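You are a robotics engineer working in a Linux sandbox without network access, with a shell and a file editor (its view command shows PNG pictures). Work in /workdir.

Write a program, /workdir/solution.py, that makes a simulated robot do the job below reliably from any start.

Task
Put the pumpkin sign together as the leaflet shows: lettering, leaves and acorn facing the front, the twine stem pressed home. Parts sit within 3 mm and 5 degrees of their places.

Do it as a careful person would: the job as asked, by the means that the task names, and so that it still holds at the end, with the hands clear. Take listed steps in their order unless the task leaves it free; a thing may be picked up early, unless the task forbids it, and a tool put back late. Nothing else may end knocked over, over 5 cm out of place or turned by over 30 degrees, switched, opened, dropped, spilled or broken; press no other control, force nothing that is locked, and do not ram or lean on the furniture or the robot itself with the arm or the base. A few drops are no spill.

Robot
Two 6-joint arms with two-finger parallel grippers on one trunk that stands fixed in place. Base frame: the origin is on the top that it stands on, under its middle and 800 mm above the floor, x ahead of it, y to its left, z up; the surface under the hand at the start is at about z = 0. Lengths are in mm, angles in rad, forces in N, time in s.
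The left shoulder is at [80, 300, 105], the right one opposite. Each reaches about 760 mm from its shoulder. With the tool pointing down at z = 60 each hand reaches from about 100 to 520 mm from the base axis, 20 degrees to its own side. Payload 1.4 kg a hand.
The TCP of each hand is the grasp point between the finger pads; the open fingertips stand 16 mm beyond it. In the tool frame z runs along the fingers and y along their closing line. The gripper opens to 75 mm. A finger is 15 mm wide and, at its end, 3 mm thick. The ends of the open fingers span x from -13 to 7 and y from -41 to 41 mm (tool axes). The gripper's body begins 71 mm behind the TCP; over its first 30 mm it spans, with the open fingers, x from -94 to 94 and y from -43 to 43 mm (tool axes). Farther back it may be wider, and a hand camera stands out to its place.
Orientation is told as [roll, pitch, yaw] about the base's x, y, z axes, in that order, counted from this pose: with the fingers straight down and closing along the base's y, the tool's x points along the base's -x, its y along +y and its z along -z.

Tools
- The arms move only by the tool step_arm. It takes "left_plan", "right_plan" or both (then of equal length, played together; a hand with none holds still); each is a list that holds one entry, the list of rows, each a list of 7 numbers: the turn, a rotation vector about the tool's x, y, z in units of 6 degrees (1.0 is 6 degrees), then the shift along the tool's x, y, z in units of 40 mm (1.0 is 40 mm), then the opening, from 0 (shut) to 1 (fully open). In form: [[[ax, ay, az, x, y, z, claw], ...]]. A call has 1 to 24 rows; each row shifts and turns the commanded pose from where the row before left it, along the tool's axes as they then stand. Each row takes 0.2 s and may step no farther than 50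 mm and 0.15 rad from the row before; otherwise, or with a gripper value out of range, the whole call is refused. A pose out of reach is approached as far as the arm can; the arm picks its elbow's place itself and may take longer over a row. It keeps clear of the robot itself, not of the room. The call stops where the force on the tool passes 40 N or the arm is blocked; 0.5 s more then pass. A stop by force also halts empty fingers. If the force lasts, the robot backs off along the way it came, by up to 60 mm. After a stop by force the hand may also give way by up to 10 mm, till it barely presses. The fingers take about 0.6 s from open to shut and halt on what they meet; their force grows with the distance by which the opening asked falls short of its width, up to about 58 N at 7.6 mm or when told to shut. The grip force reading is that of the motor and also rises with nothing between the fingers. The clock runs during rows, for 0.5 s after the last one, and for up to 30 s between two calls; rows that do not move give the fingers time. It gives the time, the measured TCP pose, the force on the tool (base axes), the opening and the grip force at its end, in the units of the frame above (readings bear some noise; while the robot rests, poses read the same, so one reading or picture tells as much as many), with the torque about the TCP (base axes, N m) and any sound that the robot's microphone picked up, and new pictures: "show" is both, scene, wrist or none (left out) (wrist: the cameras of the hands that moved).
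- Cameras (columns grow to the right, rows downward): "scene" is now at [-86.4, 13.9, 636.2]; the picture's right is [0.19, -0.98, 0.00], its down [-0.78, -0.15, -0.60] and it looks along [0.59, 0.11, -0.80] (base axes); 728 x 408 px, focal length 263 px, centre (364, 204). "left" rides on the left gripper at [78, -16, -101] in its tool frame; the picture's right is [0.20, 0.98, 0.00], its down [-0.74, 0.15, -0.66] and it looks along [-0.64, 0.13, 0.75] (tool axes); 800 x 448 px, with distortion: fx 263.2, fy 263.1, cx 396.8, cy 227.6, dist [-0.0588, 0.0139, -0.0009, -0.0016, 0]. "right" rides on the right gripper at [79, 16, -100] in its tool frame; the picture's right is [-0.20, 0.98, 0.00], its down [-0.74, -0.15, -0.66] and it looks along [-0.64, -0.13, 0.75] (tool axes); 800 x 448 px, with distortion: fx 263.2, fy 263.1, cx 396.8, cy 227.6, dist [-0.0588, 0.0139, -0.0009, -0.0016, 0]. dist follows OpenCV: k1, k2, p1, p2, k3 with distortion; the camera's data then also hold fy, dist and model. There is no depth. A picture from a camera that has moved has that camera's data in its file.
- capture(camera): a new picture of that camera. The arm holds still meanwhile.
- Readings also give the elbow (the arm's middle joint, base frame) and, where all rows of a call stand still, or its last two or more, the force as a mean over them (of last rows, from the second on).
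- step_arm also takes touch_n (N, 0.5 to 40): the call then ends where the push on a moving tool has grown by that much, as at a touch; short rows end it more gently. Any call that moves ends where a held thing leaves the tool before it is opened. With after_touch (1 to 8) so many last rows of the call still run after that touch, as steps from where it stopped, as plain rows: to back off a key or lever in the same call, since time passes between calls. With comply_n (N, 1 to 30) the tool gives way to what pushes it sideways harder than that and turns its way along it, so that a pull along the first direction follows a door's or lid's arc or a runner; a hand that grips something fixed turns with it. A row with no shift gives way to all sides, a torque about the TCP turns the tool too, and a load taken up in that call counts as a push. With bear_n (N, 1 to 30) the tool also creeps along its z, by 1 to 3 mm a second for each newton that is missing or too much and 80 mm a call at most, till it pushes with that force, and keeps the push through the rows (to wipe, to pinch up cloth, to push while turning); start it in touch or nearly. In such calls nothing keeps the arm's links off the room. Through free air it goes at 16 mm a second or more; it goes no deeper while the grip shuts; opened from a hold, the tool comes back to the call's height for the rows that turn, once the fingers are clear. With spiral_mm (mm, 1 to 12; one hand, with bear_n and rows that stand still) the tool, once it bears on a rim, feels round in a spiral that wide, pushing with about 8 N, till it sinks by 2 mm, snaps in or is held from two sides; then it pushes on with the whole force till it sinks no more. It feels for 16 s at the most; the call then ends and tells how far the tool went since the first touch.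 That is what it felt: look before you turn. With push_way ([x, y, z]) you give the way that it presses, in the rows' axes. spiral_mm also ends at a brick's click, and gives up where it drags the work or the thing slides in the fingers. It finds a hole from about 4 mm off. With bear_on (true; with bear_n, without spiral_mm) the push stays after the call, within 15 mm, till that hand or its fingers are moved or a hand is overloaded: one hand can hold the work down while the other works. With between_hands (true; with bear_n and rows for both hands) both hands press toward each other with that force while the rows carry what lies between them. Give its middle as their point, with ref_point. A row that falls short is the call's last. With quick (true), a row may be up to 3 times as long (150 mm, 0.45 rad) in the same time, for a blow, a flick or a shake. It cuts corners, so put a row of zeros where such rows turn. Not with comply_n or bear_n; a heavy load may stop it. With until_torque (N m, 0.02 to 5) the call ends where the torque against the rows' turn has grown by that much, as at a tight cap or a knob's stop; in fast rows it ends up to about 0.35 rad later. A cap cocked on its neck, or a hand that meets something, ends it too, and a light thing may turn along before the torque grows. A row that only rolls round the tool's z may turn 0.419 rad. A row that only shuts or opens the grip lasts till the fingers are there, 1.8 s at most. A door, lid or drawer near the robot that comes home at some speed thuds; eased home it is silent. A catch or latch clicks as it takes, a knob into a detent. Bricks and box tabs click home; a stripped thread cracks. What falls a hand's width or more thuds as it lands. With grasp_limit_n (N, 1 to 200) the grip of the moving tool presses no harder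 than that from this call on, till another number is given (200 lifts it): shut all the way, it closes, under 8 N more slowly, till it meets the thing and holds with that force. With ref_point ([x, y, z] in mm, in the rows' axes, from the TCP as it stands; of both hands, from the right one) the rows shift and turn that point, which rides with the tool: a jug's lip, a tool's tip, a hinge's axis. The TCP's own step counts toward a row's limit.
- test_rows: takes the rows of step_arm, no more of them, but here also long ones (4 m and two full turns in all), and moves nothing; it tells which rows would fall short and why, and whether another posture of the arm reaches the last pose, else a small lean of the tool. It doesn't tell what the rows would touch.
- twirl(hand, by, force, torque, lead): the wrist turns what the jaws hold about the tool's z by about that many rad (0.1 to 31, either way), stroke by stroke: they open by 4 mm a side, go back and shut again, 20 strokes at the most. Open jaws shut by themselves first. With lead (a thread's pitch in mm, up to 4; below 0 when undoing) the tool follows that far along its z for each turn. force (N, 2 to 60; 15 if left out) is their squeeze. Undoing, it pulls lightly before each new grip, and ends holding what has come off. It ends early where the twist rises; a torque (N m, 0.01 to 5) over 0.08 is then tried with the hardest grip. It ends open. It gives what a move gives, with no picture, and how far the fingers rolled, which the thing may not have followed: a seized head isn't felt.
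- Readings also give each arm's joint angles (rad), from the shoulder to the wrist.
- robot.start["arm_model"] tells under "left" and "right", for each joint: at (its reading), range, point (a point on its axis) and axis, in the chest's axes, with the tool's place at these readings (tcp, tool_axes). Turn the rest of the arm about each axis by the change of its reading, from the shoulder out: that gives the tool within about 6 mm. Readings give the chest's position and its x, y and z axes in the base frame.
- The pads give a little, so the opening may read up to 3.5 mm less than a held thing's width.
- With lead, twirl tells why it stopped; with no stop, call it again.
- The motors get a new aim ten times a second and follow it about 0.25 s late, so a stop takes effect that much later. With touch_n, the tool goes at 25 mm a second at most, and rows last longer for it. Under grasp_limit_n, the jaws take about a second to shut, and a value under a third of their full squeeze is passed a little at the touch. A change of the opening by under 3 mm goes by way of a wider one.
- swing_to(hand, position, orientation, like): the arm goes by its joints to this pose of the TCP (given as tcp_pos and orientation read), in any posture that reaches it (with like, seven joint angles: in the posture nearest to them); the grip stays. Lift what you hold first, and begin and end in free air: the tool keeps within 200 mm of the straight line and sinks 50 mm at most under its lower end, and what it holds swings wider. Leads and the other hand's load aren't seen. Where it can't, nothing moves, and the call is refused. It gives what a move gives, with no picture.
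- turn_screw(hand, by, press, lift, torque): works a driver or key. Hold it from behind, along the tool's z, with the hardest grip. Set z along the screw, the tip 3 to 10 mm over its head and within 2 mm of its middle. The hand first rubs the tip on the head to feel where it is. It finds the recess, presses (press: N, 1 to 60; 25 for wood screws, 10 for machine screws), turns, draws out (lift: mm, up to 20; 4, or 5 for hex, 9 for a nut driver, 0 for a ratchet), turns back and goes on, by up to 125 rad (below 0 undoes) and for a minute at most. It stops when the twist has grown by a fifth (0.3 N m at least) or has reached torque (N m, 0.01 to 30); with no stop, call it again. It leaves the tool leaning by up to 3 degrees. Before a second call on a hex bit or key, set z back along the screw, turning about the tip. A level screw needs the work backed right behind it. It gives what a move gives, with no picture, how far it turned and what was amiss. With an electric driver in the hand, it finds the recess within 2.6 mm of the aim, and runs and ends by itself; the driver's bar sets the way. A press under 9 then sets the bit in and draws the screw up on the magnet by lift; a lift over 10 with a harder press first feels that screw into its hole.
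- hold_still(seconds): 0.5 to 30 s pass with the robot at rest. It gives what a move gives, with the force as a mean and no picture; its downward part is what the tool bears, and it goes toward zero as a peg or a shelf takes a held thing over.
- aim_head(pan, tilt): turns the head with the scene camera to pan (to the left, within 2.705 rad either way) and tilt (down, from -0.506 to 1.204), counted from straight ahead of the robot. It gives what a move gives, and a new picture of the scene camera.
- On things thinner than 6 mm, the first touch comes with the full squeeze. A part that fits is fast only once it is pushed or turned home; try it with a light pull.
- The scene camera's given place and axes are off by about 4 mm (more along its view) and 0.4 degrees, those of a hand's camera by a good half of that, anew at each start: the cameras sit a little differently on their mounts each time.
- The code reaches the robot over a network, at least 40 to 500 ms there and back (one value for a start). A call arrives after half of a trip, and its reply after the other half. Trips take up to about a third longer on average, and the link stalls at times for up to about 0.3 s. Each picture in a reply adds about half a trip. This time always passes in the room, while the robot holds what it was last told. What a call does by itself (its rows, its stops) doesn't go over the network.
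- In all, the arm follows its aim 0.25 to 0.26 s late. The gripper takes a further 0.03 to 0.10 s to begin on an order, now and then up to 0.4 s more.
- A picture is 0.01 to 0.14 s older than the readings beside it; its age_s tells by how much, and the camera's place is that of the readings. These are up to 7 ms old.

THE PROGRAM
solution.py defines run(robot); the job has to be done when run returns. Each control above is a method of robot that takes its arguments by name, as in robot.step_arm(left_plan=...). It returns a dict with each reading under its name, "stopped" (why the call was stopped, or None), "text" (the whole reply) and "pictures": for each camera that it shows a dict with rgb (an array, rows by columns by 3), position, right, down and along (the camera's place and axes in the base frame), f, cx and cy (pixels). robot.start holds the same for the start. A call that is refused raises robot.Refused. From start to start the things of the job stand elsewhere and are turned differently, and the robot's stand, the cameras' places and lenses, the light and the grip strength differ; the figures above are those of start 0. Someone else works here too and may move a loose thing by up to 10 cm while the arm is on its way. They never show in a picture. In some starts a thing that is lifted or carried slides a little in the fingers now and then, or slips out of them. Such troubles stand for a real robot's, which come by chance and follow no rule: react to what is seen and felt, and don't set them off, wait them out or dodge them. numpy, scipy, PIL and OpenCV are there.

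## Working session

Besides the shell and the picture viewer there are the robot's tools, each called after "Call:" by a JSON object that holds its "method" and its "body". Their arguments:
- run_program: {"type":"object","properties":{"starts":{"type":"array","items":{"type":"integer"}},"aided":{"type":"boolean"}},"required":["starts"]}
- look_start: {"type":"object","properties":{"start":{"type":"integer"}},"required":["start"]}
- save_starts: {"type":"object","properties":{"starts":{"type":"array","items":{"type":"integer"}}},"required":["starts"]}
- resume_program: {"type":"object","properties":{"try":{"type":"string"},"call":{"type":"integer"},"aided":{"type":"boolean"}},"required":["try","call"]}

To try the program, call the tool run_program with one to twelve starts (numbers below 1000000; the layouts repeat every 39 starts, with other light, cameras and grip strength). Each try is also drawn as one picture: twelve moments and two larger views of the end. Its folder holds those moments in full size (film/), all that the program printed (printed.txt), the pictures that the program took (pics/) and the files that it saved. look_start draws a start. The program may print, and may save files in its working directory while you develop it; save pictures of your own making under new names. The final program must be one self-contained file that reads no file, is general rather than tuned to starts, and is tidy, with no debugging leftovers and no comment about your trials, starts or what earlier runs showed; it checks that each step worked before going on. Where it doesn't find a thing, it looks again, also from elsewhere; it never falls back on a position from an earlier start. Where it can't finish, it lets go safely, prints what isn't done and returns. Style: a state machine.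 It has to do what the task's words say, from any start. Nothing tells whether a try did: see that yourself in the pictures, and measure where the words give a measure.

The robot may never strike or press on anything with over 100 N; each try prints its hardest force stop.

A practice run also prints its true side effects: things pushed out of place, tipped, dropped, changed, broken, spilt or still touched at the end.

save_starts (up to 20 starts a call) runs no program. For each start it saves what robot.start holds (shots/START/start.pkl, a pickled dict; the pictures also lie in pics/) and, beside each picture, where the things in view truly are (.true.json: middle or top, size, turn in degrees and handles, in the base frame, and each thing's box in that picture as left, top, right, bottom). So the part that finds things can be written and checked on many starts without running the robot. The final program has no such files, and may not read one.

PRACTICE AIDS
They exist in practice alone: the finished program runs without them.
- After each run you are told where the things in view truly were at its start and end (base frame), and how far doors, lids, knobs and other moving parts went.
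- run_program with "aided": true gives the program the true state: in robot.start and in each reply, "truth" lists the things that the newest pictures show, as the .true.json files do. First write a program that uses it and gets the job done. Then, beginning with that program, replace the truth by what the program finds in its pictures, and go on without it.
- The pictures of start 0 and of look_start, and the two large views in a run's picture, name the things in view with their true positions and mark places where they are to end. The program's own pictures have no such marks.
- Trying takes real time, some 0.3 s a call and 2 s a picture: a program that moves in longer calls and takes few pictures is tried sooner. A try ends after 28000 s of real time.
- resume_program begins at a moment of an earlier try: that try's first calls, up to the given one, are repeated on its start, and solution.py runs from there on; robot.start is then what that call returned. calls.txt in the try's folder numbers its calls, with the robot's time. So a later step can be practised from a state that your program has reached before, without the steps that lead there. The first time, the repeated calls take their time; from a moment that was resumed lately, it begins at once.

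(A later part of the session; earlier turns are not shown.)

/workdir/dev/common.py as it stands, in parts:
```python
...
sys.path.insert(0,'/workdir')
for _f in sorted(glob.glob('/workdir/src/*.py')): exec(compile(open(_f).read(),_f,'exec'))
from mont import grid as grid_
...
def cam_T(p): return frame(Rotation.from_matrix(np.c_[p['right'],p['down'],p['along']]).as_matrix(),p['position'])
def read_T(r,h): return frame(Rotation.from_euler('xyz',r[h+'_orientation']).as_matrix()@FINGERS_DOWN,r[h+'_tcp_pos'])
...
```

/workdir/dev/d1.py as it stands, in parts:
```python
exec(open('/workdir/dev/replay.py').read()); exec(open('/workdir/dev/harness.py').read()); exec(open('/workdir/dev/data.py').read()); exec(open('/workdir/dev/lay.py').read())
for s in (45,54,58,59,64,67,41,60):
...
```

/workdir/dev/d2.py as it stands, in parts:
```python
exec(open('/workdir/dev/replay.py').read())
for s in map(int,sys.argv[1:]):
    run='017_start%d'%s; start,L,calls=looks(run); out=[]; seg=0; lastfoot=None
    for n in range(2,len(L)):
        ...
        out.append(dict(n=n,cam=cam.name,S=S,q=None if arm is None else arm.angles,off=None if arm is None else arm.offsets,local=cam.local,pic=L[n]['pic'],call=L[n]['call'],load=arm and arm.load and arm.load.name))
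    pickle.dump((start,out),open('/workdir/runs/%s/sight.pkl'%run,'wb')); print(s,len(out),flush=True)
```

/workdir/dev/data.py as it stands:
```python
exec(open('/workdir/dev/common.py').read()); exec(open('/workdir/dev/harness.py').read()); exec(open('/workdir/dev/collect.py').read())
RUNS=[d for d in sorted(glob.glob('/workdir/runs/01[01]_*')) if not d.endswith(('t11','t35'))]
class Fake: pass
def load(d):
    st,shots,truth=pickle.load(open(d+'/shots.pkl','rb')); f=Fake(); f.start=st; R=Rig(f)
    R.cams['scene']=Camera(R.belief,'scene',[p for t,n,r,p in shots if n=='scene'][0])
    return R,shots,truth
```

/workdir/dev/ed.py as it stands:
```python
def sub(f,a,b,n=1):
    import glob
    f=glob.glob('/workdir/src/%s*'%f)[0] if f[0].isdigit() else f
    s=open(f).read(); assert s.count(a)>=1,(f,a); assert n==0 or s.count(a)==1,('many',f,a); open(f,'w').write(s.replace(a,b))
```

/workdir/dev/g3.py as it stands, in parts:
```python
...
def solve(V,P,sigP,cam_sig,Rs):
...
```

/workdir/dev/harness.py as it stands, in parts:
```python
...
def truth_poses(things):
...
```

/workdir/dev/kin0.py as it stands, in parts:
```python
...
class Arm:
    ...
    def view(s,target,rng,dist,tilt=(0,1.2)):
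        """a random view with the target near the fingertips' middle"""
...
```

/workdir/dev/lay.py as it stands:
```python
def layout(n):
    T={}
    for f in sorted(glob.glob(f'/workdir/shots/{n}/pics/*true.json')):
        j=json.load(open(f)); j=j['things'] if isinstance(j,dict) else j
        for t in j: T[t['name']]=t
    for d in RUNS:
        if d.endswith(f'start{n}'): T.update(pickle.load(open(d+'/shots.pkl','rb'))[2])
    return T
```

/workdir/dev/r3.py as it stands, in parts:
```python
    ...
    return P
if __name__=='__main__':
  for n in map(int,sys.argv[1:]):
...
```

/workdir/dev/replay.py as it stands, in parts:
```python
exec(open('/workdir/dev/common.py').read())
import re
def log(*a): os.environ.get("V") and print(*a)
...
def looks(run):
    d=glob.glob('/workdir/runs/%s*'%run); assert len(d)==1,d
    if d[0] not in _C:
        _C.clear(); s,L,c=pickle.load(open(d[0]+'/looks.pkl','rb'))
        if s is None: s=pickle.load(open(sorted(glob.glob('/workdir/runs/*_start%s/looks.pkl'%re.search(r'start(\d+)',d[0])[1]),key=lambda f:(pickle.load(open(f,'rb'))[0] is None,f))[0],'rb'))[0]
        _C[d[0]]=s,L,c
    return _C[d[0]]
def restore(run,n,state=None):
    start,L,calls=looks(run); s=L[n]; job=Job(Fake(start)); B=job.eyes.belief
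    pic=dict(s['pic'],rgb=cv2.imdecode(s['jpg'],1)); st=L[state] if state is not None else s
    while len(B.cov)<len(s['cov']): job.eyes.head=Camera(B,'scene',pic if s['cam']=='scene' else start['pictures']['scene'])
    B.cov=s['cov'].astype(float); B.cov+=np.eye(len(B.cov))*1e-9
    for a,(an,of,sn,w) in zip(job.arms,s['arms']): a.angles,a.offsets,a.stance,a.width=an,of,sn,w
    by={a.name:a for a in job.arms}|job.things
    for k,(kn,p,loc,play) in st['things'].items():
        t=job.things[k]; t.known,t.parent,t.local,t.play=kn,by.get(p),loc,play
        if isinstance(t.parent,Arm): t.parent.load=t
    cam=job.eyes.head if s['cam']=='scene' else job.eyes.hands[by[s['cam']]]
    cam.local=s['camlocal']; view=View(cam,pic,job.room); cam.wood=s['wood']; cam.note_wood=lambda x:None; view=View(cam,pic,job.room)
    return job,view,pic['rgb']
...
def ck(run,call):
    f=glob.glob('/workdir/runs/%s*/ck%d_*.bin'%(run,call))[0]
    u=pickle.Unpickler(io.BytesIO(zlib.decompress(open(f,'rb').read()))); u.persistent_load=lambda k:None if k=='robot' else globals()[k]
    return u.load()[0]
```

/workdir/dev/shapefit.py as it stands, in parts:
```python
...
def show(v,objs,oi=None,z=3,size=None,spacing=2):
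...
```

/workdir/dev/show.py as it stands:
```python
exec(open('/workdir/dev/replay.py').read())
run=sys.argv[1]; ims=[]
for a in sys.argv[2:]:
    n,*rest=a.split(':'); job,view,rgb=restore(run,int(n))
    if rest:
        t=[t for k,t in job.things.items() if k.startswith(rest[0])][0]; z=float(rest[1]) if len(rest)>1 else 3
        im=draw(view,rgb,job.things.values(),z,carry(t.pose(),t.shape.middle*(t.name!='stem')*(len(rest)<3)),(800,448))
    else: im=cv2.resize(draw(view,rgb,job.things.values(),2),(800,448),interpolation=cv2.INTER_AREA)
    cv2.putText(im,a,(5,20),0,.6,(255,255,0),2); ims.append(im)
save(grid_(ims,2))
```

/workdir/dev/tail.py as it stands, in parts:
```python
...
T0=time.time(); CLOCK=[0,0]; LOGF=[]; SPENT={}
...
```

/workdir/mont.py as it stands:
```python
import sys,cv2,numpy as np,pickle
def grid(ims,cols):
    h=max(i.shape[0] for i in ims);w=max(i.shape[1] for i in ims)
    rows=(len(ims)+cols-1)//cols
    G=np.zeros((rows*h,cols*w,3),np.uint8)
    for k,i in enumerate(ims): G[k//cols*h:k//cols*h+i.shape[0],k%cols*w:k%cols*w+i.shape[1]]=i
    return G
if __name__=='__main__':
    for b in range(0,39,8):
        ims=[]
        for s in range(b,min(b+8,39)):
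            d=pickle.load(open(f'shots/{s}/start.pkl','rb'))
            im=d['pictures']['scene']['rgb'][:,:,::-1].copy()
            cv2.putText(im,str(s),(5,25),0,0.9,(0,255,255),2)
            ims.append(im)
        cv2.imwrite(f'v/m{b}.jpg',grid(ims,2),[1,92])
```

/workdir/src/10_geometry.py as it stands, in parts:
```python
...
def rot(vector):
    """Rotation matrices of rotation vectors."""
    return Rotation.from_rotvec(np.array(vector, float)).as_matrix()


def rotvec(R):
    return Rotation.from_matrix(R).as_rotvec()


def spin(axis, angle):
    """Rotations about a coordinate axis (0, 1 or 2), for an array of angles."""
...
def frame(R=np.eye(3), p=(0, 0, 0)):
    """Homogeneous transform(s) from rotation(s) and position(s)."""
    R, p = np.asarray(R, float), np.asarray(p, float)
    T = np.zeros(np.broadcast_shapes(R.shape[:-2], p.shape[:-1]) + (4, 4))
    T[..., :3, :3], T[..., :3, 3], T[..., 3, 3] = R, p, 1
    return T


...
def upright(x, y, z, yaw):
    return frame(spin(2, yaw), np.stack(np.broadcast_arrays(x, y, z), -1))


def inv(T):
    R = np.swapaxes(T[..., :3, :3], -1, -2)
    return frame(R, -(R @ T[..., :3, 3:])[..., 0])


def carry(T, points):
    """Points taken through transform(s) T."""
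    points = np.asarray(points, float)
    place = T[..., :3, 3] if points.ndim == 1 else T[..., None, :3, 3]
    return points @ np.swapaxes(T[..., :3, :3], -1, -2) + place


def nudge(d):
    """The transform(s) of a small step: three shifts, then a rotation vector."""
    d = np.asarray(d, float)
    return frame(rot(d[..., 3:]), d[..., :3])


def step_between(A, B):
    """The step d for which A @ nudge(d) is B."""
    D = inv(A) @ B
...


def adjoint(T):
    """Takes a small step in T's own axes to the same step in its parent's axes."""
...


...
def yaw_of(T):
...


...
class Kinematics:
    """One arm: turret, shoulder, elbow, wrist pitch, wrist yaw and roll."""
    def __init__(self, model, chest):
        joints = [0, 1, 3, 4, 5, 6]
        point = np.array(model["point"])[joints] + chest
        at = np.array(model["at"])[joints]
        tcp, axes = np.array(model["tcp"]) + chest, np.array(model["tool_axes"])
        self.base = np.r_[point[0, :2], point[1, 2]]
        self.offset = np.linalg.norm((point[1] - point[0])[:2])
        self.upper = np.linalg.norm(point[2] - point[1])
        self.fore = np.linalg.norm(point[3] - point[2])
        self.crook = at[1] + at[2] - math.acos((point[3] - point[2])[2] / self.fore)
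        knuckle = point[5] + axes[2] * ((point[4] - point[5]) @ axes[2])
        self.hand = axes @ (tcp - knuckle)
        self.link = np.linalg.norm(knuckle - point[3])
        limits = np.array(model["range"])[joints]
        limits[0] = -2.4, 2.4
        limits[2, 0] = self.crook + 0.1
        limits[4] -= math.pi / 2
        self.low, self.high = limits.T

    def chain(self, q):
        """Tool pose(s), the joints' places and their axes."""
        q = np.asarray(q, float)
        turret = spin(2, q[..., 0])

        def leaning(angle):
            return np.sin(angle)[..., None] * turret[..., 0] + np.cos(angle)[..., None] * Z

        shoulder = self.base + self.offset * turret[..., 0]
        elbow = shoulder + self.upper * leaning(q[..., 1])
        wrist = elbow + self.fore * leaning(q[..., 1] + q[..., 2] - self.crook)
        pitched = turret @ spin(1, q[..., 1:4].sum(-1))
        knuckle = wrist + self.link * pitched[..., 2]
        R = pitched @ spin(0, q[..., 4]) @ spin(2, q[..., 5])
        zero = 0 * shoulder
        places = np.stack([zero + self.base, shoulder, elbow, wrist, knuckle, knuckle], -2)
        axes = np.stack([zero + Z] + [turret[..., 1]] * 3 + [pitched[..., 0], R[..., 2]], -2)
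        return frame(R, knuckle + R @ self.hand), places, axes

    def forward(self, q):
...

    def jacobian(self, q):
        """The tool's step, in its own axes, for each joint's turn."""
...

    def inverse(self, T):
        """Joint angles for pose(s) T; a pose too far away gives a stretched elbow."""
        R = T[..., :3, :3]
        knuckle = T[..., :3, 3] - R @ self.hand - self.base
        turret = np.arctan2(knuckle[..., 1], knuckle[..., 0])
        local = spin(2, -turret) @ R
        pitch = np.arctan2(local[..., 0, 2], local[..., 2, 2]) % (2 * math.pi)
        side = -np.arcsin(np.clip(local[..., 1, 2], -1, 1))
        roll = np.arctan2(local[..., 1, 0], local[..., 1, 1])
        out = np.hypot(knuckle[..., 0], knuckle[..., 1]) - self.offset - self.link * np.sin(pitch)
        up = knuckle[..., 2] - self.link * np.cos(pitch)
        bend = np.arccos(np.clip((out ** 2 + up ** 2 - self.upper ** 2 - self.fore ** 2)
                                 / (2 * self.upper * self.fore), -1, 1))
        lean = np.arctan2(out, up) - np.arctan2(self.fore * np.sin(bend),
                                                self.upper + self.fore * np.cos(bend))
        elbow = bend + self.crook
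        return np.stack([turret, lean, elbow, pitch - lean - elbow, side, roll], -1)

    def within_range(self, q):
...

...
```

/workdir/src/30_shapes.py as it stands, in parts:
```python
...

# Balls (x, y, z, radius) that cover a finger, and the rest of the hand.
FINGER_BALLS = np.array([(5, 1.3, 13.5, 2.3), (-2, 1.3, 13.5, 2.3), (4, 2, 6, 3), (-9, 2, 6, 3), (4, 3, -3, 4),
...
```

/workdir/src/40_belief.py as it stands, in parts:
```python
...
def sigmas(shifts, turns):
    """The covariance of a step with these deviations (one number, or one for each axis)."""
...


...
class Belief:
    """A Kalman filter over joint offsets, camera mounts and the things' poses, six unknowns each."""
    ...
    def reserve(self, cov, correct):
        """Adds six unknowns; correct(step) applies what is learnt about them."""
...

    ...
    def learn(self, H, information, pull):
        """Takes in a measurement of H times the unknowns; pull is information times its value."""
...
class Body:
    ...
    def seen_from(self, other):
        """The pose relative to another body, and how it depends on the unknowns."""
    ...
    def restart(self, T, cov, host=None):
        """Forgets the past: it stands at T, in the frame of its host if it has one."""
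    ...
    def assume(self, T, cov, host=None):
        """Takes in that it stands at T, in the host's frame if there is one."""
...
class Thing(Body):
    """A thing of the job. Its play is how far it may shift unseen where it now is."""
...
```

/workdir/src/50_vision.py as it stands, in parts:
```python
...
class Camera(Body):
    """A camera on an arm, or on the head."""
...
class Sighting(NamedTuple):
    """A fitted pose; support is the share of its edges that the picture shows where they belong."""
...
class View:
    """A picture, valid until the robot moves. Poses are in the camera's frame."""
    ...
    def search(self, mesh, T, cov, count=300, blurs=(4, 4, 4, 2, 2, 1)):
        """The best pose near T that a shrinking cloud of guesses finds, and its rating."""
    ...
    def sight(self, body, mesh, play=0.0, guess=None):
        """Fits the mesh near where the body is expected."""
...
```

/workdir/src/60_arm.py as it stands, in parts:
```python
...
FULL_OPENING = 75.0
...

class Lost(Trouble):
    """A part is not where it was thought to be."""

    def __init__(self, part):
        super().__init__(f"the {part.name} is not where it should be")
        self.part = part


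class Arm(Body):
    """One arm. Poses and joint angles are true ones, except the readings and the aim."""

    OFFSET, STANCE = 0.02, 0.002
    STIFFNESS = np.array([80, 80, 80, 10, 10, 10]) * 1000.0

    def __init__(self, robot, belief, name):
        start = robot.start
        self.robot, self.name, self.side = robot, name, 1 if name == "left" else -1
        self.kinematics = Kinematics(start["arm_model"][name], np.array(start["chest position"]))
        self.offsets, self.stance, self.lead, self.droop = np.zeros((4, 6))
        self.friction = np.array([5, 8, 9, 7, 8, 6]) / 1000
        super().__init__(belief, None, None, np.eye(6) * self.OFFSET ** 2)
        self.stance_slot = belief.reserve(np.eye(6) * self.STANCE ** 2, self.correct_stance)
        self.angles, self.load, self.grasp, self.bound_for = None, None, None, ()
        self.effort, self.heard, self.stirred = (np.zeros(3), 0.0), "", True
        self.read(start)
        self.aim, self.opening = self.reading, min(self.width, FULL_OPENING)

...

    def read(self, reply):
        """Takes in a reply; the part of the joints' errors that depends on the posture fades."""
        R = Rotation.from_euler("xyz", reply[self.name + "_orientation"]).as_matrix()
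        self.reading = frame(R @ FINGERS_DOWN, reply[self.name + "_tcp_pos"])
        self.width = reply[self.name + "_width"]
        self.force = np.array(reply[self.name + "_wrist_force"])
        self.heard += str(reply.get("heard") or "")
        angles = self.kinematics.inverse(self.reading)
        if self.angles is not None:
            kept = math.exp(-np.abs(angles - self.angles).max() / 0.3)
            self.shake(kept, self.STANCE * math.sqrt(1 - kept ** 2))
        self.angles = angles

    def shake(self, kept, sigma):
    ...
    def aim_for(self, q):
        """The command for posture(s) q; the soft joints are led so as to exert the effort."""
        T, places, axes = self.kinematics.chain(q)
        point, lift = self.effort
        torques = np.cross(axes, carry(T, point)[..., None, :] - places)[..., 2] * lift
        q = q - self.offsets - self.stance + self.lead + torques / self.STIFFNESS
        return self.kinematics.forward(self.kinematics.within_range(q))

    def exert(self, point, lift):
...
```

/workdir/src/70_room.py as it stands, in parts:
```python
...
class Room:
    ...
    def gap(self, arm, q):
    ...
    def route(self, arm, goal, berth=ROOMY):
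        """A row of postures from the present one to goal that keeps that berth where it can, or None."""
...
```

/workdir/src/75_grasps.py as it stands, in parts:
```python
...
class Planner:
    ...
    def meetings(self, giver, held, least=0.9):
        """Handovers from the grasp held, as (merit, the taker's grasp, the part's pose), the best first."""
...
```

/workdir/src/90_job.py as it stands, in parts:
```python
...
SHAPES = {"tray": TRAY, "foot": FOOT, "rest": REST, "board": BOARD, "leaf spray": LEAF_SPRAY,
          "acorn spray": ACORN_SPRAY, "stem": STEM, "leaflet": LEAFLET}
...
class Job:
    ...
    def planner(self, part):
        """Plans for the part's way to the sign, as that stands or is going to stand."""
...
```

```bash
cd /workdir && cat > dev/d3.py <<'E'
exec(open('/workdir/dev/replay.py').read()); exec(open('/workdir/dev/harness.py').read()); exec(open('/workdir/dev/data.py').read()); exec(open('/workdir/dev/lay.py').read())
def steps(A,B):
    D=inv(A)@B; return np.c_[D[:,:3,3],rotvec(D[:,:3,:3])]
def grav(K,q):
    T,P,A=K.chain(q)
    ms=[(1,1.4,(P[:,1]+P[:,2])/2),(2,1.0,(P[:,2]+P[:,3])/2),(3,0.45,P[:,4]),(5,0.35,P[:,4]),(5,0.65,carry(T,np.array([-20,0,-100.]))),(5,0.1,carry(T,np.array([79,0,-100.])))]
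    return np.stack([sum(m*9.81e-3*np.sum(A[:,j]*np.cross(c-P[:,j],[0,0,-1]),1) for l,m,c in ms if l>=j) for j in range(6)],1)
class BA:
    def __init__(s,run):
        s.start,V=pickle.load(open(glob.glob('/workdir/runs/%s/sight.pkl'%run)[0],'rb')); st=s.start
        s.V=V=[v for v in V if v['S'] and v['load'] not in('foot','board')]
        s.K={h:Kinematics(st['arm_model'][h],np.array(st['chest position'])) for h in('left','right')}
        s.M={h:inv(read_T(st,h))@cam_T(st['pictures'][h]) for h in s.K}; s.H=cam_T(next(v for v in V if v['cam']=='scene')['pic'])
        s.names=sorted({k for v in V for k in v['S']}); s.T0={}
        s.li,s.ti,Z_,W=[],[],[],[]
        for i,v in enumerate(V):
            for k,(T,I,p,P) in v['S'].items():
                s.T0.setdefault(k,P if k in('leaflet','board') else upright(P[0,3],P[1,3],0,yaw_of(P)))
                fl=sigmas(3,.015) if k=='leaflet' else sigmas(.15,.002); so=np.linalg.inv(np.eye(6)+I@fl); I2=so@I; I2=(I2+I2.T)/2+np.diag([1e-4]*3+[1]*3)
                s.li.append(i); s.ti.append(s.names.index(k)); Z_.append(T@nudge(np.linalg.solve(I2,so@p))); W.append(np.linalg.cholesky(I2).T)
        s.li,s.ti,s.Z,s.W=map(np.array,(s.li,s.ti,Z_,W)); s.T0=np.array([s.T0[k] for k in s.names])
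        s.idx={h:np.array([i for i,v in enumerate(V) if v['cam']==h],int) for h in('left','right','scene')}
        s.q={h:np.array([V[i]['q'] for i in s.idx[h]]) for h in s.K}; s.g={h:grav(s.K[h],s.q[h]) for h in s.K}
        n=int(re.search(r'start(\d+)',run)[1]); s.truth=truth_poses(layout(n%39).values())
    def cams(s,p,dq=0):
        C=np.zeros((len(s.V),4,4)); C[s.idx['scene']]=s.H@nudge(p['head']); z=np.zeros(6)
        for h,K in s.K.items():
            g=lambda k:p.get(h+k,z); q=s.q[h]
            q=q+g('off')+g('flex')*s.g[h]+g('lash')*np.tanh(s.g[h]/.05)+g('gain')*(q-q.mean(0))+g('sin')*np.sin(q)+g('cos')*np.cos(q)+dq
            K=copy.copy(K); l=g('len'); K.upper+=l[0]; K.fore+=l[1]; K.link+=l[2]; K.offset+=l[3]
            C[s.idx[h]]=frame(p=K.base)@nudge(g('base'))@frame(p=-K.base)@K.forward(q)@nudge(g('tool'))@s.M[h]@nudge(g('cam'))
        return C
    def res(s,p,dq=0):
        T=s.T0@nudge(np.array([p[k] for k in s.names])); return (s.W@steps(s.Z,inv(s.cams(p,dq))[s.li]@T[s.ti])[...,None]).ravel()
    def fit(s,terms,stance=.002,truth=False):
        pri={'head':[4]*3+[.007]*3}
        for k in s.names: pri[k]=[50]*3+[.1]*3 if k in('leaflet','board') else [50,50,.3,.002,.002,.1]
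        for h in s.K:
            pri[h+'cam']=[2.2]*3+[.003]*3
            for k,v in terms.items(): pri[h+k]=v
        keys=list(pri); sg=np.concatenate([np.ones(6)*pri[k] for k in keys]); x=np.zeros(len(sg)); un=lambda x:dict(zip(keys,(x*sg).reshape(-1,6))); row=np.repeat(s.li,6); w=np.ones(len(s.V))
        for it in range(5):
            r=s.res(un(x))
            if it<3:
                J=np.array([(s.res(un(x+e))-r)/1e-3 for e in np.eye(len(x))*1e-3]).T
                S=np.array([(s.res(un(x),e)-r)/1e-4 for e in np.eye(6)*1e-4]).T*stance
            A,b,ld,chi=[],[],0,[]
            for i in range(len(s.V)):
                m=row==i; Lc=np.linalg.cholesky(np.eye(m.sum())+S[m]@S[m].T); Li=np.linalg.inv(Lc); e=Li@r[m]; c=np.mean(e**2); chi.append(c)
                w=1/np.sqrt(1+c/4) if it else 1; A.append(w*Li@J[m]); b.append(w*e); ld+=np.log(np.diag(Lc)).sum()+m.sum()*2*np.log(1+c/4)
            A,b=np.vstack(A),np.concatenate(b); Hs=A.T@A+np.eye(len(x)); x=x-np.linalg.solve(Hs,A.T@b+x)
        s.p=un(x); s.chi=np.array(chi); s.sd=un(np.sqrt(np.diag(np.linalg.inv(Hs))))
        T=dict(zip(s.names,s.T0@nudge(np.array([s.p[k] for k in s.names]))))
        s.err=[(T[k]-s.truth[k])[:2,3].round(1) for k in('tray','rest') if k in s.truth]
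        return ld+x@x/2+np.linalg.slogdet(Hs)[1]/2
import copy
TOOL=[4]*3+[.04]*3
if __name__=='__main__':
  for n in sys.argv[1:]:
    B=BA('017_start'+n); print(n)
    for name,t in dict(off=dict(off=.025),tool=dict(tool=TOOL),both=dict(off=.025,tool=TOOL),base=dict(off=.025,base=[5]*3+[.01]*3),len=dict(off=.025,len=4),flex=dict(off=.025,flex=[.004]*3+[.02]*3),bothflex=dict(off=.025,tool=TOOL,flex=[.004]*3+[.02]*3)).items():
        print('  %-9s %.0f chi %.2f'%(name,B.fit(t),np.median(B.chi)),*B.err,flush=True)
        if name=='both':
            for h in B.K: print('      ',h,(B.p[h+'off']*1000).round(),B.p[h+'tool'][:3].round(1),(B.p[h+'tool'][3:]*1000).round())
E
python dev/d3.py 45 58 64 59
```

```text
45
  off       1014 chi 0.45 [ 6.5 -1.1] [14.2  0.2]
  tool      2817 chi 5.45 [ 3.7 -0.2] [ 6.7 -1.2]
  both      1018 chi 0.44 [ 6.4 -1.1] [14.3  0.2]
       left [-11.  -1.   8. -73.  -5.   7.] [-0.2 -0.  -2.4] [ 3. 13. 18.]
       right [-25.   3.  -2. -31. -28.  11.] [-2.4  2.2 -0.3] [-4.  2. 17.]
  base      920 chi 0.23 [ 4.7 -1.9] [ 6.6 -0.7]
  len       974 chi 0.34 [6.8 1.2] [10.7  2.5]
  flex      977 chi 0.36 [ 7.  -0.1] [12.6  1.1]
  bothflex  985 chi 0.35 [ 6.9 -0.3] [13.   0.8]
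58
  off       1042 chi 1.78 [-1.4  8.4] [-12.7  12.6]
  tool      1345 chi 3.92 [-0.3 -0.7] [-3.4  4.8]
  both      1037 chi 1.79 [-1.7  8.6] [-13.9  12.2]
       left [  8.  17.  38. -17.  -8.   4.] [  0.8  -1.1 -13. ] [ 8. -5. 16.]
       right [ 28.  13. -18. -10.  -9. -13.] [-1.8  1.4 -0.2] [  0.   0. -39.]
  base      961 chi 1.04 [-2.3  2.8] [-3.6  5.6]
  len       1021 chi 1.60 [-0.7 10.9] [-14.   14.2]
  flex      1024 chi 2.10 [-1.4  9.4] [-13.1  13.2]
  bothflex  1021 chi 1.96 [-1.7  9.4] [-14.1  12.7]
64
  off       1060 chi 0.59
  tool      2601 chi 6.58
  both      1070 chi 0.59
       left [-23.  27. -32.  23. -24.   2.] [ 2.  -0.6  2.4] [ 1. -2.  8.]
       right [-27.   1.  13.  38.  10.   1.] [ 1.2  1.2 -4.3] [ 4.  0. -3.]
  base      979 chi 0.43
  len       1052 chi 0.52
  flex      1054 chi 0.51
  bothflex  1065 chi 0.51
59
  off       1256 chi 0.65 [ 1.2 -7. ] [15.2 -8.5]
  tool      2998 chi 4.82 [-3.1  5.5] [2.6 6.6]
  both      1267 chi 0.64 [ 1.2 -7. ] [15.2 -8.5]
       left [-30.  -3.  10. -52.  -2. -13.] [-0.3 -1.3 -3.1] [  3.  -2. -28.]
       right [-28.   3.  10.  25.  15.  15.] [-2.5  2.3 -0.1] [ 0. -0. 28.]
  base      1118 chi 0.30 [ 0.4 -0.2] [4.  0.4]
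  len       1221 chi 0.46 [ 0.1 -8.7] [15.5 -9.8]
  flex      1198 chi 0.44 [ 0.7 -8.2] [15.6 -9.5]
  bothflex  1210 chi 0.44 [ 0.7 -8.2] [15.6 -9.4]
```

```bash
cd /workdir && cat > dev/d4.py <<'E'
exec(open('/workdir/dev/d3.py').read().split("if __name__")[0])
FL=[.004]*3+[.02]*3; BS=[10]*3+[.015]*3
for n in sys.argv[1:]:
    B=BA('017_start'+n); print(n)
    for name,t in dict(base=dict(off=.025,base=BS),shift=dict(off=.025,base=[10]*3+[1e-4]*3),tilt=dict(off=.025,base=[.01]*3+[.015]*3),len=dict(off=.025,base=BS,len=3),flex=dict(off=.025,base=BS,flex=FL),lash=dict(off=.025,base=BS,lash=.005),gain=dict(off=.025,base=BS,gain=.01),tool=dict(off=.025,base=BS,tool=TOOL)).items():
        print('  %-9s %.0f chi %.2f'%(name,B.fit(t),np.median(B.chi)),*B.err,flush=True)
        if name=='base':
            for h in B.K: print('      ',h,(B.p[h+'off']*1000).round(),B.p[h+'base'][:3].round(1),(B.p[h+'base'][3:]*1000).round(),B.p[h+'cam'][:3].round(1))
E
(python dev/d4.py 54 67 41 60 > /tmp/a.txt &); python dev/d4.py 45 58 64 59; cat /tmp/a.txt
```

```text
45
  base      922 chi 0.22 [ 0.6 -1.8] [ 1.7 -0.6]
       left [  1.   9. -12. -67.  12.  21.] [-15.1   2.7  -0. ] [  8. -11.   0.] [-0.1 -1.4  1. ]
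       right [ -7.   4.  -8. -25. -30.  28.] [-7.7 -4.7 -2.9] [ -3. -10.  -3.] [2.2 2.7 1.5]
  shift     964 chi 0.33 [-2.3 -1.3] [-1.3 -0. ]
  tilt      993 chi 0.39 [ 6.7 -1. ] [14.5  0.2]
  len       918 chi 0.19 [ 0.3 -1.5] [ 1.3 -0.3]
  flex      895 chi 0.17 [ 0.3 -1.7] [ 1.2 -0.5]
  lash      901 chi 0.20 [ 0.3 -1.7] [ 1.1 -0.4]
  gain      907 chi 0.17 [ 0.5 -1.8] [ 1.6 -0.7]
  tool      932 chi 0.22 [ 0.6 -1.7] [ 1.6 -0.5]
58
  base      961 chi 1.07 [-2.3  1.7] [-1.3  4.5]
       left [-12.   1.  -0.  37.   3.  22.] [  8.6  -2.6 -13.6] [ 12. -15.  -4.] [ -0.2  10.8 -11.7]
       right [ -5.   4.  -1. -18. -11. -57.] [-7.6  3.3 -0.2] [-1. -6. -2.] [3.5 1.7 0.1]
  shift     989 chi 1.40 [-3.7  1.3] [-3.3  3.8]
  tilt      1001 chi 1.37 [-1.3  8.2] [-12.9  11.9]
  len       954 chi 1.04 [-2.6  1.7] [-1.8  4.1]
  flex      948 chi 1.04 [-2.2  1.7] [-1.   4.5]
  lash      947 chi 0.92 [-2.1  1.8] [-0.9  4.7]
  gain      939 chi 1.06 [-2.5  1.9] [-1.3  4.5]
  tool      948 chi 1.13 [-2.5  1.2] [-2.   3.3]
64
  base      981 chi 0.43
       left [  1.   6.  -1.  10. -17.   9.] [-5.   0.4 -1.7] [  9. -14.   0.] [-1.5 -2.  -0.9]
       right [-4.  2.  8. 45. 10. -2.] [ 6.2  4.9 -4. ] [ -1. -12.  -1.] [ 1.3  2.4 -5.5]
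  shift     1032 chi 0.52
  tilt      1005 chi 0.51
  len       982 chi 0.43
  flex      966 chi 0.32
  lash      974 chi 0.39
  gain      981 chi 0.37
  tool      992 chi 0.43
59
  base      1120 chi 0.30 [-1.1  3.1] [-0.1  3.7]
       left [ -3.  12.  -1. -51.   2. -44.] [-12.8   7.2   0.4] [  0. -13.  -1.] [-1.   1.4 -1.7]
       right [  0.   7. -13.  43.   9.  46.] [ 5.2  0.6 -4.7] [ -3. -10.   0.] [2.7 1.3 3. ]
  shift     1153 chi 0.36 [-3.9  3.7] [-2.8  4.4]
  tilt      1236 chi 0.58 [ 1.5 -7. ] [15.7 -8.6]
  len       1123 chi 0.30 [-1.1  2.9] [-0.2  3.4]
  flex      1101 chi 0.20 [-1.2  2.8] [-0.3  3.2]
  lash      1107 chi 0.20 [-1.3  2.8] [-0.5  3.2]
  gain      1111 chi 0.21 [-1.1  2.9] [-0.2  3.2]
  tool      1131 chi 0.30 [-1.1  3.1] [-0.2  3.7]
54
  base      1293 chi 0.44 [-3.7 -1.8] [-3.1 -1.2]
       left [ 1.  9. -4. 51. 13. -6.] [ 9.1  0.6 -4.5] [  7. -14.   0.] [-4.4  0.7 -2.7]
       right [ -0.   0.   2. -56.  -1.  76.] [-16.8  -5.1   1. ] [-6. -3. -0.] [ 1.6 -1.9 -9.2]
  shift     1367 chi 0.52 [-6.  -1.7] [-5.4 -1. ]
  tilt      1432 chi 0.59 [ 9.9 13.1] [-9.7 11.8]
  len       1285 chi 0.41 [-3.9 -1.5] [-3.1 -0.9]
  flex      1245 chi 0.36 [-3.9 -1.6] [-3.1 -1. ]
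  lash      1274 chi 0.40 [-3.7 -1.6] [-3.  -1.1]
  gain      1251 chi 0.35 [-3.8 -1.4] [-2.9 -0.8]
  tool      1297 chi 0.44 [-3.8 -1.8] [-3.1 -1.2]
67
  base      1076 chi 0.44 [1.2 0.9]
       left [ -5.  -0. -14.  -1. -21.  91.] [-0.8 -1.1 -2.5] [11. -0. -2.] [-1.8  0.7 -5.1]
       right [ -2.   9.   6.  16.  13. -18.] [ 5.9  3.9 -2.5] [ -1. -17.  -1.] [ 4.   1.1 -2.7]
  shift     1167 chi 0.57 [-2.6  1.1]
  tilt      1090 chi 0.54 [-5.8 -5. ]
  len       1076 chi 0.38 [1.2 1. ]
  flex      1046 chi 0.31 [1.  1.1]
  lash      1064 chi 0.36 [1.  0.9]
  gain      1064 chi 0.36 [1.1 1.1]
  tool      1080 chi 0.44 [1.2 0.9]
41
  base      1340 chi 0.50 [-5.8  2. ] [-7.   3.5]
       left [  7.  -0.  -2.  39.   3. -14.] [ 0.4  2.8 -4.3] [ 7. -7.  3.] [-3.7  0.4 -0.2]
       right [18.  3.  6. 39. 63. 46.] [ 4.9  2.7 -1.4] [ 1. -7.  7.] [-0.9  1.1  4.3]
  shift     1357 chi 0.52 [-7.5  1.3] [-8.5  2.9]
  tilt      1351 chi 0.52 [-10.7  -2.6] [-8.3 -1.5]
  len       1339 chi 0.48 [-5.9  2.2] [-7.1  3.8]
  flex      1289 chi 0.30 [-5.7  2.1] [-6.9  3.7]
  lash      1297 chi 0.33 [-5.7  1.9] [-7.   3.5]
  gain      1312 chi 0.41 [-5.8  2.1] [-7.   3.7]
  tool      1350 chi 0.51 [-5.8  2. ] [-7.   3.5]
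60
  base      541 chi 0.65 [-2.9  3.7]
       left [ -9.   3.  -0.  66. -35.   7.] [13.   0.8 -3.6] [  7. -10.  -3.] [ 1.9  0.7 -2.8]
       right [ -1.   7.   5.  41. -28. -38.] [10.1 -0.1 -0.5] [ -6. -11.  -0.] [-1.   1.5 -1.5]
  shift     559 chi 0.68 [-4.4  3.6]
  tilt      540 chi 0.61 [-16.6   4.4]
  len       542 chi 0.56 [-2.9  3.7]
  flex      538 chi 0.54 [-3.1  3.5]
  lash      542 chi 0.56 [-3.   3.5]
  gain      546 chi 0.53 [-3.   3.6]
  tool      554 chi 0.64 [-2.9  3.7]
```

```bash
cd /workdir && cat > dev/d5.py <<'E'
exec(open('/workdir/dev/d3.py').read().split("if __name__")[0])
FL=[.002]*3+[.02]*3; BS=[10]*3+[.015]*3
R=[]
for n in sys.argv[1:]:
    B=BA('017_start'+n)
    if n=='58':
        pass
    v=B.fit(dict(off=[.008]*3+[.045]*3,base=BS,flex=FL)); print(n,'%.0f chi %.2f'%(v,np.median(B.chi)),*B.err,flush=True)
    for h,K in B.K.items():
        q=K.inverse(read_T(B.start,h)); o=B.p[h+'off']+B.p[h+'flex']*grav(K,q[None])[0]
        T=frame(p=K.base)@nudge(B.p[h+'base'])@frame(p=-K.base)@K.forward(q+o)
        print('  ',h[0],(B.p[h+'off']*1000).round(),B.p[h+'base'][:3].round(1),(B.p[h+'base'][3:]*1000).round(),'flex',(B.p[h+'flex']*1000).round(1),'start err',(T-K.forward(q))[:3,3].round(1))
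print(K.link,K.hand,K.upper,K.fore,K.base,B.g['left'].mean(0),B.g['left'].std(0))
E
(python dev/d5.py 54 67 41 60 > /tmp/a.txt &); python dev/d5.py 45 64 59; sleep 8; cat /tmp/a.txt
```

```text
45 887 chi 0.17 [ 0.5 -1.4] [ 1.2 -0.3]
   l [  0.   3.   3. -77.  18.  19.] [-14.1   3.    4.7] [ 9. -9.  1.] flex [ 0.   0.7 -0.7 11.4 11.3 -3.5] start err [5.5 1.1 2. ]
   r [ -2.   2.   1. -33. -30.  29.] [-7.9 -4.6 -0.2] [ -1. -11.  -7.] flex [ 0.   0.6 -0.7  7.8 14.5 -2.8] start err [ 1.1 -1.4  0.2]
64 964 chi 0.32
   l [ -0.   7.   5.   0. -14.   4.] [-3.5  0.2  0.3] [ -0. -22.  -0.] flex [ 0.   0.8  1.1  9.4 10.9  1.1] start err [-5.3  2.7  1.1]
   r [-1. -0.  8. 37. 10. -2.] [ 6.1  4.9 -1.4] [ -0. -13.  -4.] flex [ 0.   0.6  0.9  6.  12.   2.7] start err [-2.  14.1 -2.9]
59 1095 chi 0.21 [-1.3  2.8] [-0.6  3.2]
   l [ -1.   7.  -5. -55.   3. -45.] [-12.9   6.8   2.8] [ -0. -12.  -3.] flex [ 0.   0.7  1.6  5.2 13.5 -5.7] start err [ 0.1  3.2 -0.5]
   r [ 0. -0. -4. 35.  6. 46.] [ 5.8  1.  -2.4] [ -1. -12.   0.] flex [ 0.   0.9  0.3  5.7 12.4 -5.9] start err [-1.3  1.9  1.7]
74.02131651099717 [ 43.986   0.013 166.254] 263.9964583095766 252.2377251721082 [  60.  -300.1  104.9] [ 0.     5.658  4.977  0.113 -0.259 -0.033] [0.    2.063 0.416 0.432 0.31  0.091]
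54 1235 chi 0.36 [-3.9 -1.6] [-3.1 -1. ]
   l [ 0.  1. -0. 43. 14. -6.] [ 9.3  0.3 -1.8] [  5. -14.   1.] flex [ 0.   1.1  0.8  6.5 15.5 -9.3] start err [-1.3 -2.1  1. ]
   r [ -0.  -3.   4. -62.  -0.  76.] [-16.9  -4.8   3.4] [-3. -4. -1.] flex [ 0.   0.6  0.5  6.9 19.7  5.1] start err [-2.8 -1.5 -0.1]
67 1042 chi 0.31 [1.4 1.5]
   l [ -2.  11.  -2.  -8. -17.  85.] [ 0.7 -0.3 -1.2] [-13. -15.  -7.] flex [ 0.   1.  -0.5 13.4 26.5 16.9] start err [ 4.8  3.5 -1.7]
   r [ -0.   8.   9.   9.  12. -18.] [ 5.9  4.1 -0.5] [ -0. -19.  -1.] flex [ 0.   0.5  0.1  7.2 11.5 -5.6] start err [ 1.7  5.9 -2.8]
41 1282 chi 0.29 [-6.4  1.3] [-6.5  2.7]
   l [  2.  -1.  -2.  35.   5. -13.] [ 1.8  1.9 -2.6] [ -3. -15.   6.] flex [ 0.   1.1  1.3  5.  23.4  8.6] start err [-7.2  3.3  0.3]
   r [ 5.  3.  9. 34. 63. 46.] [3.7 2.5 0.3] [ 4. -9. 17.] flex [ 0.   0.5 -0.3  8.9 14.8 -3.6] start err [-5.1  1.1  1.4]
60 531 chi 0.56 [-3.6  3.8]
   l [ -2.  -1.  -3.  62. -37.   7.] [12.8  0.5 -2.4] [  6. -12.  -9.] flex [ 0.   0.6  1.1  8.8  6.7 -6.1] start err [-2.1  3.5  2.9]
   r [ -0.   0.   2.  37. -28. -39.] [10.1  0.1  0.2] [ -6. -11.  -1.] flex [0.  0.5 0.8 9.2 9.7 4.3] start err [0.4 2.5 3.1]
74.01242276132484 [ 43.916   0.024 166.243] 263.99609845601884 252.23221443741085 [  60.  -299.9  105.1] [ 0.     5.756  5.132  0.223  0.129 -0.036] [0.    2.143 0.367 0.43  0.243 0.138]
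```

```bash
cd /workdir && cp -r src src_017
python - <<'E'
exec(open('dev/ed.py').read())
sub('10','''        self.base = np.r_[point[0, :2], point[1, 2]]
''','''        self.base, self.tilt = np.r_[point[0, :2], point[1, 2]], np.eye(3)
''')
sub('10','''        turret = spin(2, q[..., 0])

        def leaning(angle):
            return np.sin(angle)[..., None] * turret[..., 0] + np.cos(angle)[..., None] * Z
''','''        turret = self.tilt @ spin(2, q[..., 0])

        def leaning(angle):
            return np.sin(angle)[..., None] * turret[..., 0] + np.cos(angle)[..., None] * turret[..., 2]
''')
sub('10','''        zero = 0 * shoulder
        places = np.stack([zero + self.base, shoulder, elbow, wrist, knuckle, knuckle], -2)
        axes = np.stack([zero + Z] + [turret[..., 1]] * 3 + [pitched[..., 0], R[..., 2]], -2)
''','''        places = np.stack([0 * shoulder + self.base, shoulder, elbow, wrist, knuckle, knuckle], -2)
        axes = np.stack([turret[..., 2]] + [turret[..., 1]] * 3 + [pitched[..., 0], R[..., 2]], -2)
''')
sub('10','''    def inverse(self, T):
        """Joint angles for pose(s) T; a pose too far away gives a stretched elbow."""
        R = T[..., :3, :3]
        knuckle = T[..., :3, 3] - R @ self.hand - self.base
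''','''    def torques(self, q, point, lift):
        """The joints' torques with which a point of the tool pulls upwards with that force."""
        T, places, axes = self.chain(q)
        return np.cross(axes, carry(T, point)[..., None, :] - places)[..., 2] * lift

    def inverse(self, T):
        """Joint angles for pose(s) T; a pose too far away gives a stretched elbow."""
        R = self.tilt.T @ T[..., :3, :3]
        knuckle = (T[..., :3, 3] - self.base) @ self.tilt - R @ self.hand
''')
sub('60','''class Lost(Trouble):
    """A part is not where it was thought to be."""

    def __init__(self, part):
        super().__init__(f"the {part.name} is not where it should be")
        self.part = part


''','')
s=open('src/60_arm.py').read()
a=s.index('    OFFSET, STANCE ='); b=s.index('    def read(self')
s=s[:a]+'''    # How far the joints may be from their readings (rad): for good, and changing with the posture.
    OFFSETS, STANCE = np.array([0.005, 0.007, 0.007, 0.045, 0.03, 0.045]), 0.002
    # How far the motors give way under a torque, and how far the joints do unknown to the motors (rad per N mm).
    GIVE, FLEX = 1e-3 / np.array([80, 80, 80, 10, 10, 10]), 1e-6 * np.array([0, 1, 1, 8, 13, 0])

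    def __init__(self, robot, belief, name):
        start = robot.start
        self.robot, self.name, self.side = robot, name, 1 if name == "left" else -1
        self.nominal, self.kinematics = (Kinematics(start["arm_model"][name], start["chest position"]) for _ in range(2))
        self.offsets, self.stance, self.lead, self.droop = np.zeros((4, 6))
        self.friction = np.array([5, 8, 9, 7, 8, 6]) / 1000
        super().__init__(belief, None, None, np.diag(self.OFFSETS ** 2))
        self.stance_slot = belief.reserve(np.eye(6) * self.STANCE ** 2, self.correct_stance)
        self.mount_slot = belief.reserve(sigmas(15, 0.005), self.correct_mount)
        self.correct_mount(np.array([0, 0, 0, 0, -0.012, 0]))
        self.angles, self.load, self.grasp, self.bound_for = None, None, None, ()
        self.effort, self.heard, self.stirred = (np.zeros(3), 0.0), "", True
        self.read(start)
        self.aim, self.opening = self.reading, min(self.width, FULL_OPENING)
        self.assume(self.reading, sigmas(4, 1))

    def correct(self, step):
        self.offsets = self.offsets + step

    def correct_stance(self, step):
        self.stance = self.stance + step

    def correct_mount(self, step):
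        self.kinematics.base = self.kinematics.base + step[:3]
        self.kinematics.tilt = rot(step[3:]) @ self.kinematics.tilt

    def errors(self, q):
        """How far the joints are from their readings in posture(s) q."""
        torques = self.nominal.torques(q, HAND_MIDDLE, HAND_WEIGHT)
        if self.load:
            torques += self.nominal.torques(q, self.effort[0], max(self.effort[1], 0))
        return self.offsets + self.stance - self.FLEX * torques

    def joints(self):
        return self.angles + self.errors(self.angles)

    def pose(self):
        return self.kinematics.forward(self.joints())

    def sway(self):
        rows, q = self.belief.rows, self.joints()
        mount = adjoint(inv(self.kinematics.forward(q)) @ frame(p=self.kinematics.base)) @ rows(self.mount_slot)
        return mount + self.kinematics.jacobian(q) @ (rows(self.slot) + rows(self.stance_slot))

'''+s[b:]
open('src/60_arm.py','w').write(s)
sub('60','angles = self.kinematics.inverse(self.reading)','angles = self.nominal.inverse(self.reading)')
sub('60','''        T, places, axes = self.kinematics.chain(q)
        point, lift = self.effort
        torques = np.cross(axes, carry(T, point)[..., None, :] - places)[..., 2] * lift
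        q = q - self.offsets - self.stance + self.lead + torques / self.STIFFNESS
        return self.kinematics.forward(self.kinematics.within_range(q))
''','''        q = q - self.errors(q) + self.lead + self.GIVE * self.nominal.torques(q, *self.effort)
        return self.nominal.forward(self.nominal.within_range(q))
''')
sub('30','''# Balls (x, y, z, radius) that cover''','''HAND_MIDDLE, HAND_WEIGHT = (-25, 0, -125), 12.0

# Balls (x, y, z, radius) that cover''')
E
cat > dev/d6.py <<'E'
import os,sys
src=os.environ.get('SRC','src')
exec(open('/workdir/dev/common.py').read().replace('/workdir/src/','/workdir/%s/'%src))
class Fake:
    def __init__(s,start): s.start=start
def replay(n):
    start,V=pickle.load(open('/workdir/runs/017_start%d/sight.pkl'%n,'rb')); B=Belief(); A={h:Arm(Fake(start),B,h) for h in('left','right')}
    C={h:Camera(B,h,start['pictures'][h],A[h]) for h in A}; C['scene']=Camera(B,'scene',dict(V[0]['pic'],rgb=start['pictures']['scene']['rgb'])); TH={}; out=[]
    for v in V:
        if v['load'] in('foot','board'): continue
        c=C[v['cam']]; a=c.parent
        if a:
            kept=math.exp(-np.abs(v['q']-a.angles).max()/.3); a.shake(kept,a.STANCE*math.sqrt(1-kept**2)); a.angles=v['q']
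        before={k:(carry(t.seen_from(a)[0],t.shape.middle),) for k,t in TH.items() if k in v['S'] and k!='leaflet'}; view=View.__new__(View); view.camera,view.seen,view.missed=c,{},set(); ll=0
        for k,(T,I,p,P) in v['S'].items():
            if k not in TH:
                TH[k]=t=Thing(B,k,SHAPES[k.rstrip('0123456789')]); W=c.pose()@T
                t.restart(*((W,sigmas(50,.1)) if k in('leaflet','board') else (upright(W[0,3],W[1,3],0,yaw_of(W)),sigmas((50,50,.3),(.002,.002,.1)))))
            view.learn(TH[k],Sighting(T,I,p,1,1,1,1))
        if a and before: out.append(min(np.linalg.norm(carry(TH[k].seen_from(a)[0],TH[k].shape.middle)-b[0]) for k,b in before.items()))
    return np.array(out)
def allr():
    O=[replay(n) for n in(45,54,59,64,67,41,60)]; a=np.concatenate([o[4:] for o in O])
    print('first',np.mean([o[:4] for o in O],0).round(1),'later mean %.3f p90 %.2f p99 %.1f'%(a.mean(),*np.percentile(a,[90,99])),flush=True)
allr()
if src=='src':
    F=Arm.FLEX
    for f in(0,1.5): Arm.FLEX=F*f; allr()
    Arm.FLEX=F
    for s in(.001,.0014): Arm.STANCE=s; allr()
E
SRC=src_017 python dev/d6.py; python dev/d6.py
```

```text
first [19.2  6.   4.3  3.9] later mean 1.317 p90 3.10 p99 7.3
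first [14.5  6.7  3.4  3.9] later mean 0.979 p90 2.09 p99 6.2
first [15.2  7.4  3.9  4.2] later mean 1.062 p90 2.35 p99 5.7
first [14.2  6.5  3.3  3.8] later mean 1.034 p90 2.18 p99 6.1
first [14.4  6.7  3.3  3.9] later mean 0.856 p90 1.84 p99 5.6
first [14.5  6.7  3.3  3.9] later mean 0.913 p90 1.95 p99 5.9
```

```bash
cd /workdir && cat > dev/d7.py <<'E'
import os
exec(open('/workdir/dev/replay.py').read().replace("exec(open('/workdir/dev/common.py').read())","exec(open('/workdir/dev/common.py').read().replace('/workdir/src/','/workdir/src_017/'))"))
job=ck('017_start41',369); part=job.part; arm=part.parent
for held in (arm.grasp._replace(pose=inv(part.local)),arm.grasp):
    P=job.planner(part); print(step_between(arm.grasp.pose,held.pose))
    for m,g,T in P.meetings(arm,held,.9):
        q=arm.kinematics.inverse(T@held.pose); print(round(m,2),T[:3,3],job.room.gap(arm,q),job.room.gap(arm,arm.joints()),job.room.route(arm,q) is not None)
E
python dev/d7.py; grep -n "pick\|detour\|STATE" runs/017_start41/log.txt | sed -n 18,60p | cut -c1-120; python - <<'E'
import re
s=open('/workdir/dev/show.py').read()
open('/workdir/dev/show17.py','w').write("exec(open('/workdir/dev/replay.py').read().replace(\"exec(open('/workdir/dev/common.py').read())\",\"exec(open('/workdir/dev/common.py').read().replace('/workdir/src/','/workdir/src_017/'))\"))\n"+s.split('\n',1)[1])
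E
python dev/show17.py 017_start59 72:acorn:3 73:acorn:3 74:acorn:3 75:acorn:2
```

```text
[-2.015  0.12   0.033  0.005  0.004  0.004]
2.62 [438.294 -19.788 359.864] 66.43611145019531 18.812522888183594 False
2.62 [385.373 -86.732 380.059] 66.59497833251953 18.812522888183594 False
2.62 [383.214  85.536 401.274] 80.35576629638672 18.812522888183594 False
2.6 [373.797 121.035 376.504] 81.724365234375 18.812522888183594 False
2.6 [370.018 -17.27  311.184] 28.948577880859375 18.812522888183594 False
2.14 [391.432 -78.009 398.816] 70.96343231201172 18.812522888183594 False
2.14 [380.559 -34.783 420.905] 69.3028335571289 18.812522888183594 False
2.14 [404.22  -32.908 428.767] 64.9203872680664 18.812522888183594 False
1.98 [429.819 -23.851 418.344] 68.24968719482422 18.812522888183594 False
1.98 [337.674  -2.457 440.21 ] 77.25411224365234 18.812522888183594 False
1.98 [408.586 131.92  439.355] 74.00128173828125 18.812522888183594 False
[0. 0. 0. 0. 0. 0.]
2.62 [283.693  51.095 431.599] 79.97012329101562 18.812522888183594 False
2.62 [286.241  79.05  378.48 ] 82.12364959716797 18.812522888183594 False
2.6 [411.302 -97.35  340.491] 44.982398986816406 18.812522888183594 False
2.6 [314.707 101.879 409.124] 86.63957214355469 18.812522888183594 False
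2.6 [326.336  58.322 413.246] 84.2696533203125 18.812522888183594 False
2.14 [396.444 -61.416 391.985] 64.39775085449219 18.812522888183594 False
2.14 [321.424  76.597 428.373] 86.51689147949219 18.812522888183594 False
1.84 [383.014 127.688 370.676] 81.993408203125 18.812522888183594 False
1.84 [338.7   -84.53  319.751] 58.68202209472656 18.812522888183594 False
139: 225 459 STATE choose board
141: 225 459 STATE fetch stem
143: 231 476 pick (np.float64(1.6866088815990523), 'right', 21)
153: 249 497 STATE deliver stem
166: 281 551 STATE deliver stem
168: 281 551 STATE insert stem
197: 320 602 STATE press stem
210: 332 612 STATE release stem
214: 339 620 STATE choose stem
217: 339 620 STATE fetch acorn spray
219: 344 634 pick (np.float64(1.3601026436941963), 'left', 15)
229: 369 664 STATE deliver acorn spray
236: 383 717 STATE recover acorn spray
237: 383 717 STATE choose acorn spray
240: 383 717 STATE fetch acorn spray
242: 387 729 pick (np.float64(0.8810134469585347), 'right', 5)
243: 387 729 STATE move_aside acorn spray
245: 390 732 detour ('right', 5, array([368.25, -25.61,   8.54]))
254: 407 757 STATE deliver acorn spray
259: 419 770 STATE choose acorn spray
262: 419 770 STATE fetch acorn spray
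264: 423 777 pick (np.float64(1.797), 'right', 5)
274: 441 797 STATE deliver acorn spray
287: 470 843 STATE deliver acorn spray
289: 470 843 STATE insert acorn spray
318: 511 896 STATE press acorn spray
326: 519 902 STATE release acorn spray
330: 526 910 STATE choose acorn spray
334: 526 910 STATE fetch leaf spray
336: 531 925 pick (np.float64(1.9522996995987603), 'right', 5)
346: 550 950 STATE deliver leaf spray
348: 550 950 STATE insert leaf spray
378: 588 996 STATE press leaf spray
386: 596 1003 STATE release leaf spray
390: 603 1011 STATE choose leaf spray
395: 603 1011 STATE review None
400: 620 1056 STATE choose None
405: 620 1056 STATE finish None
```

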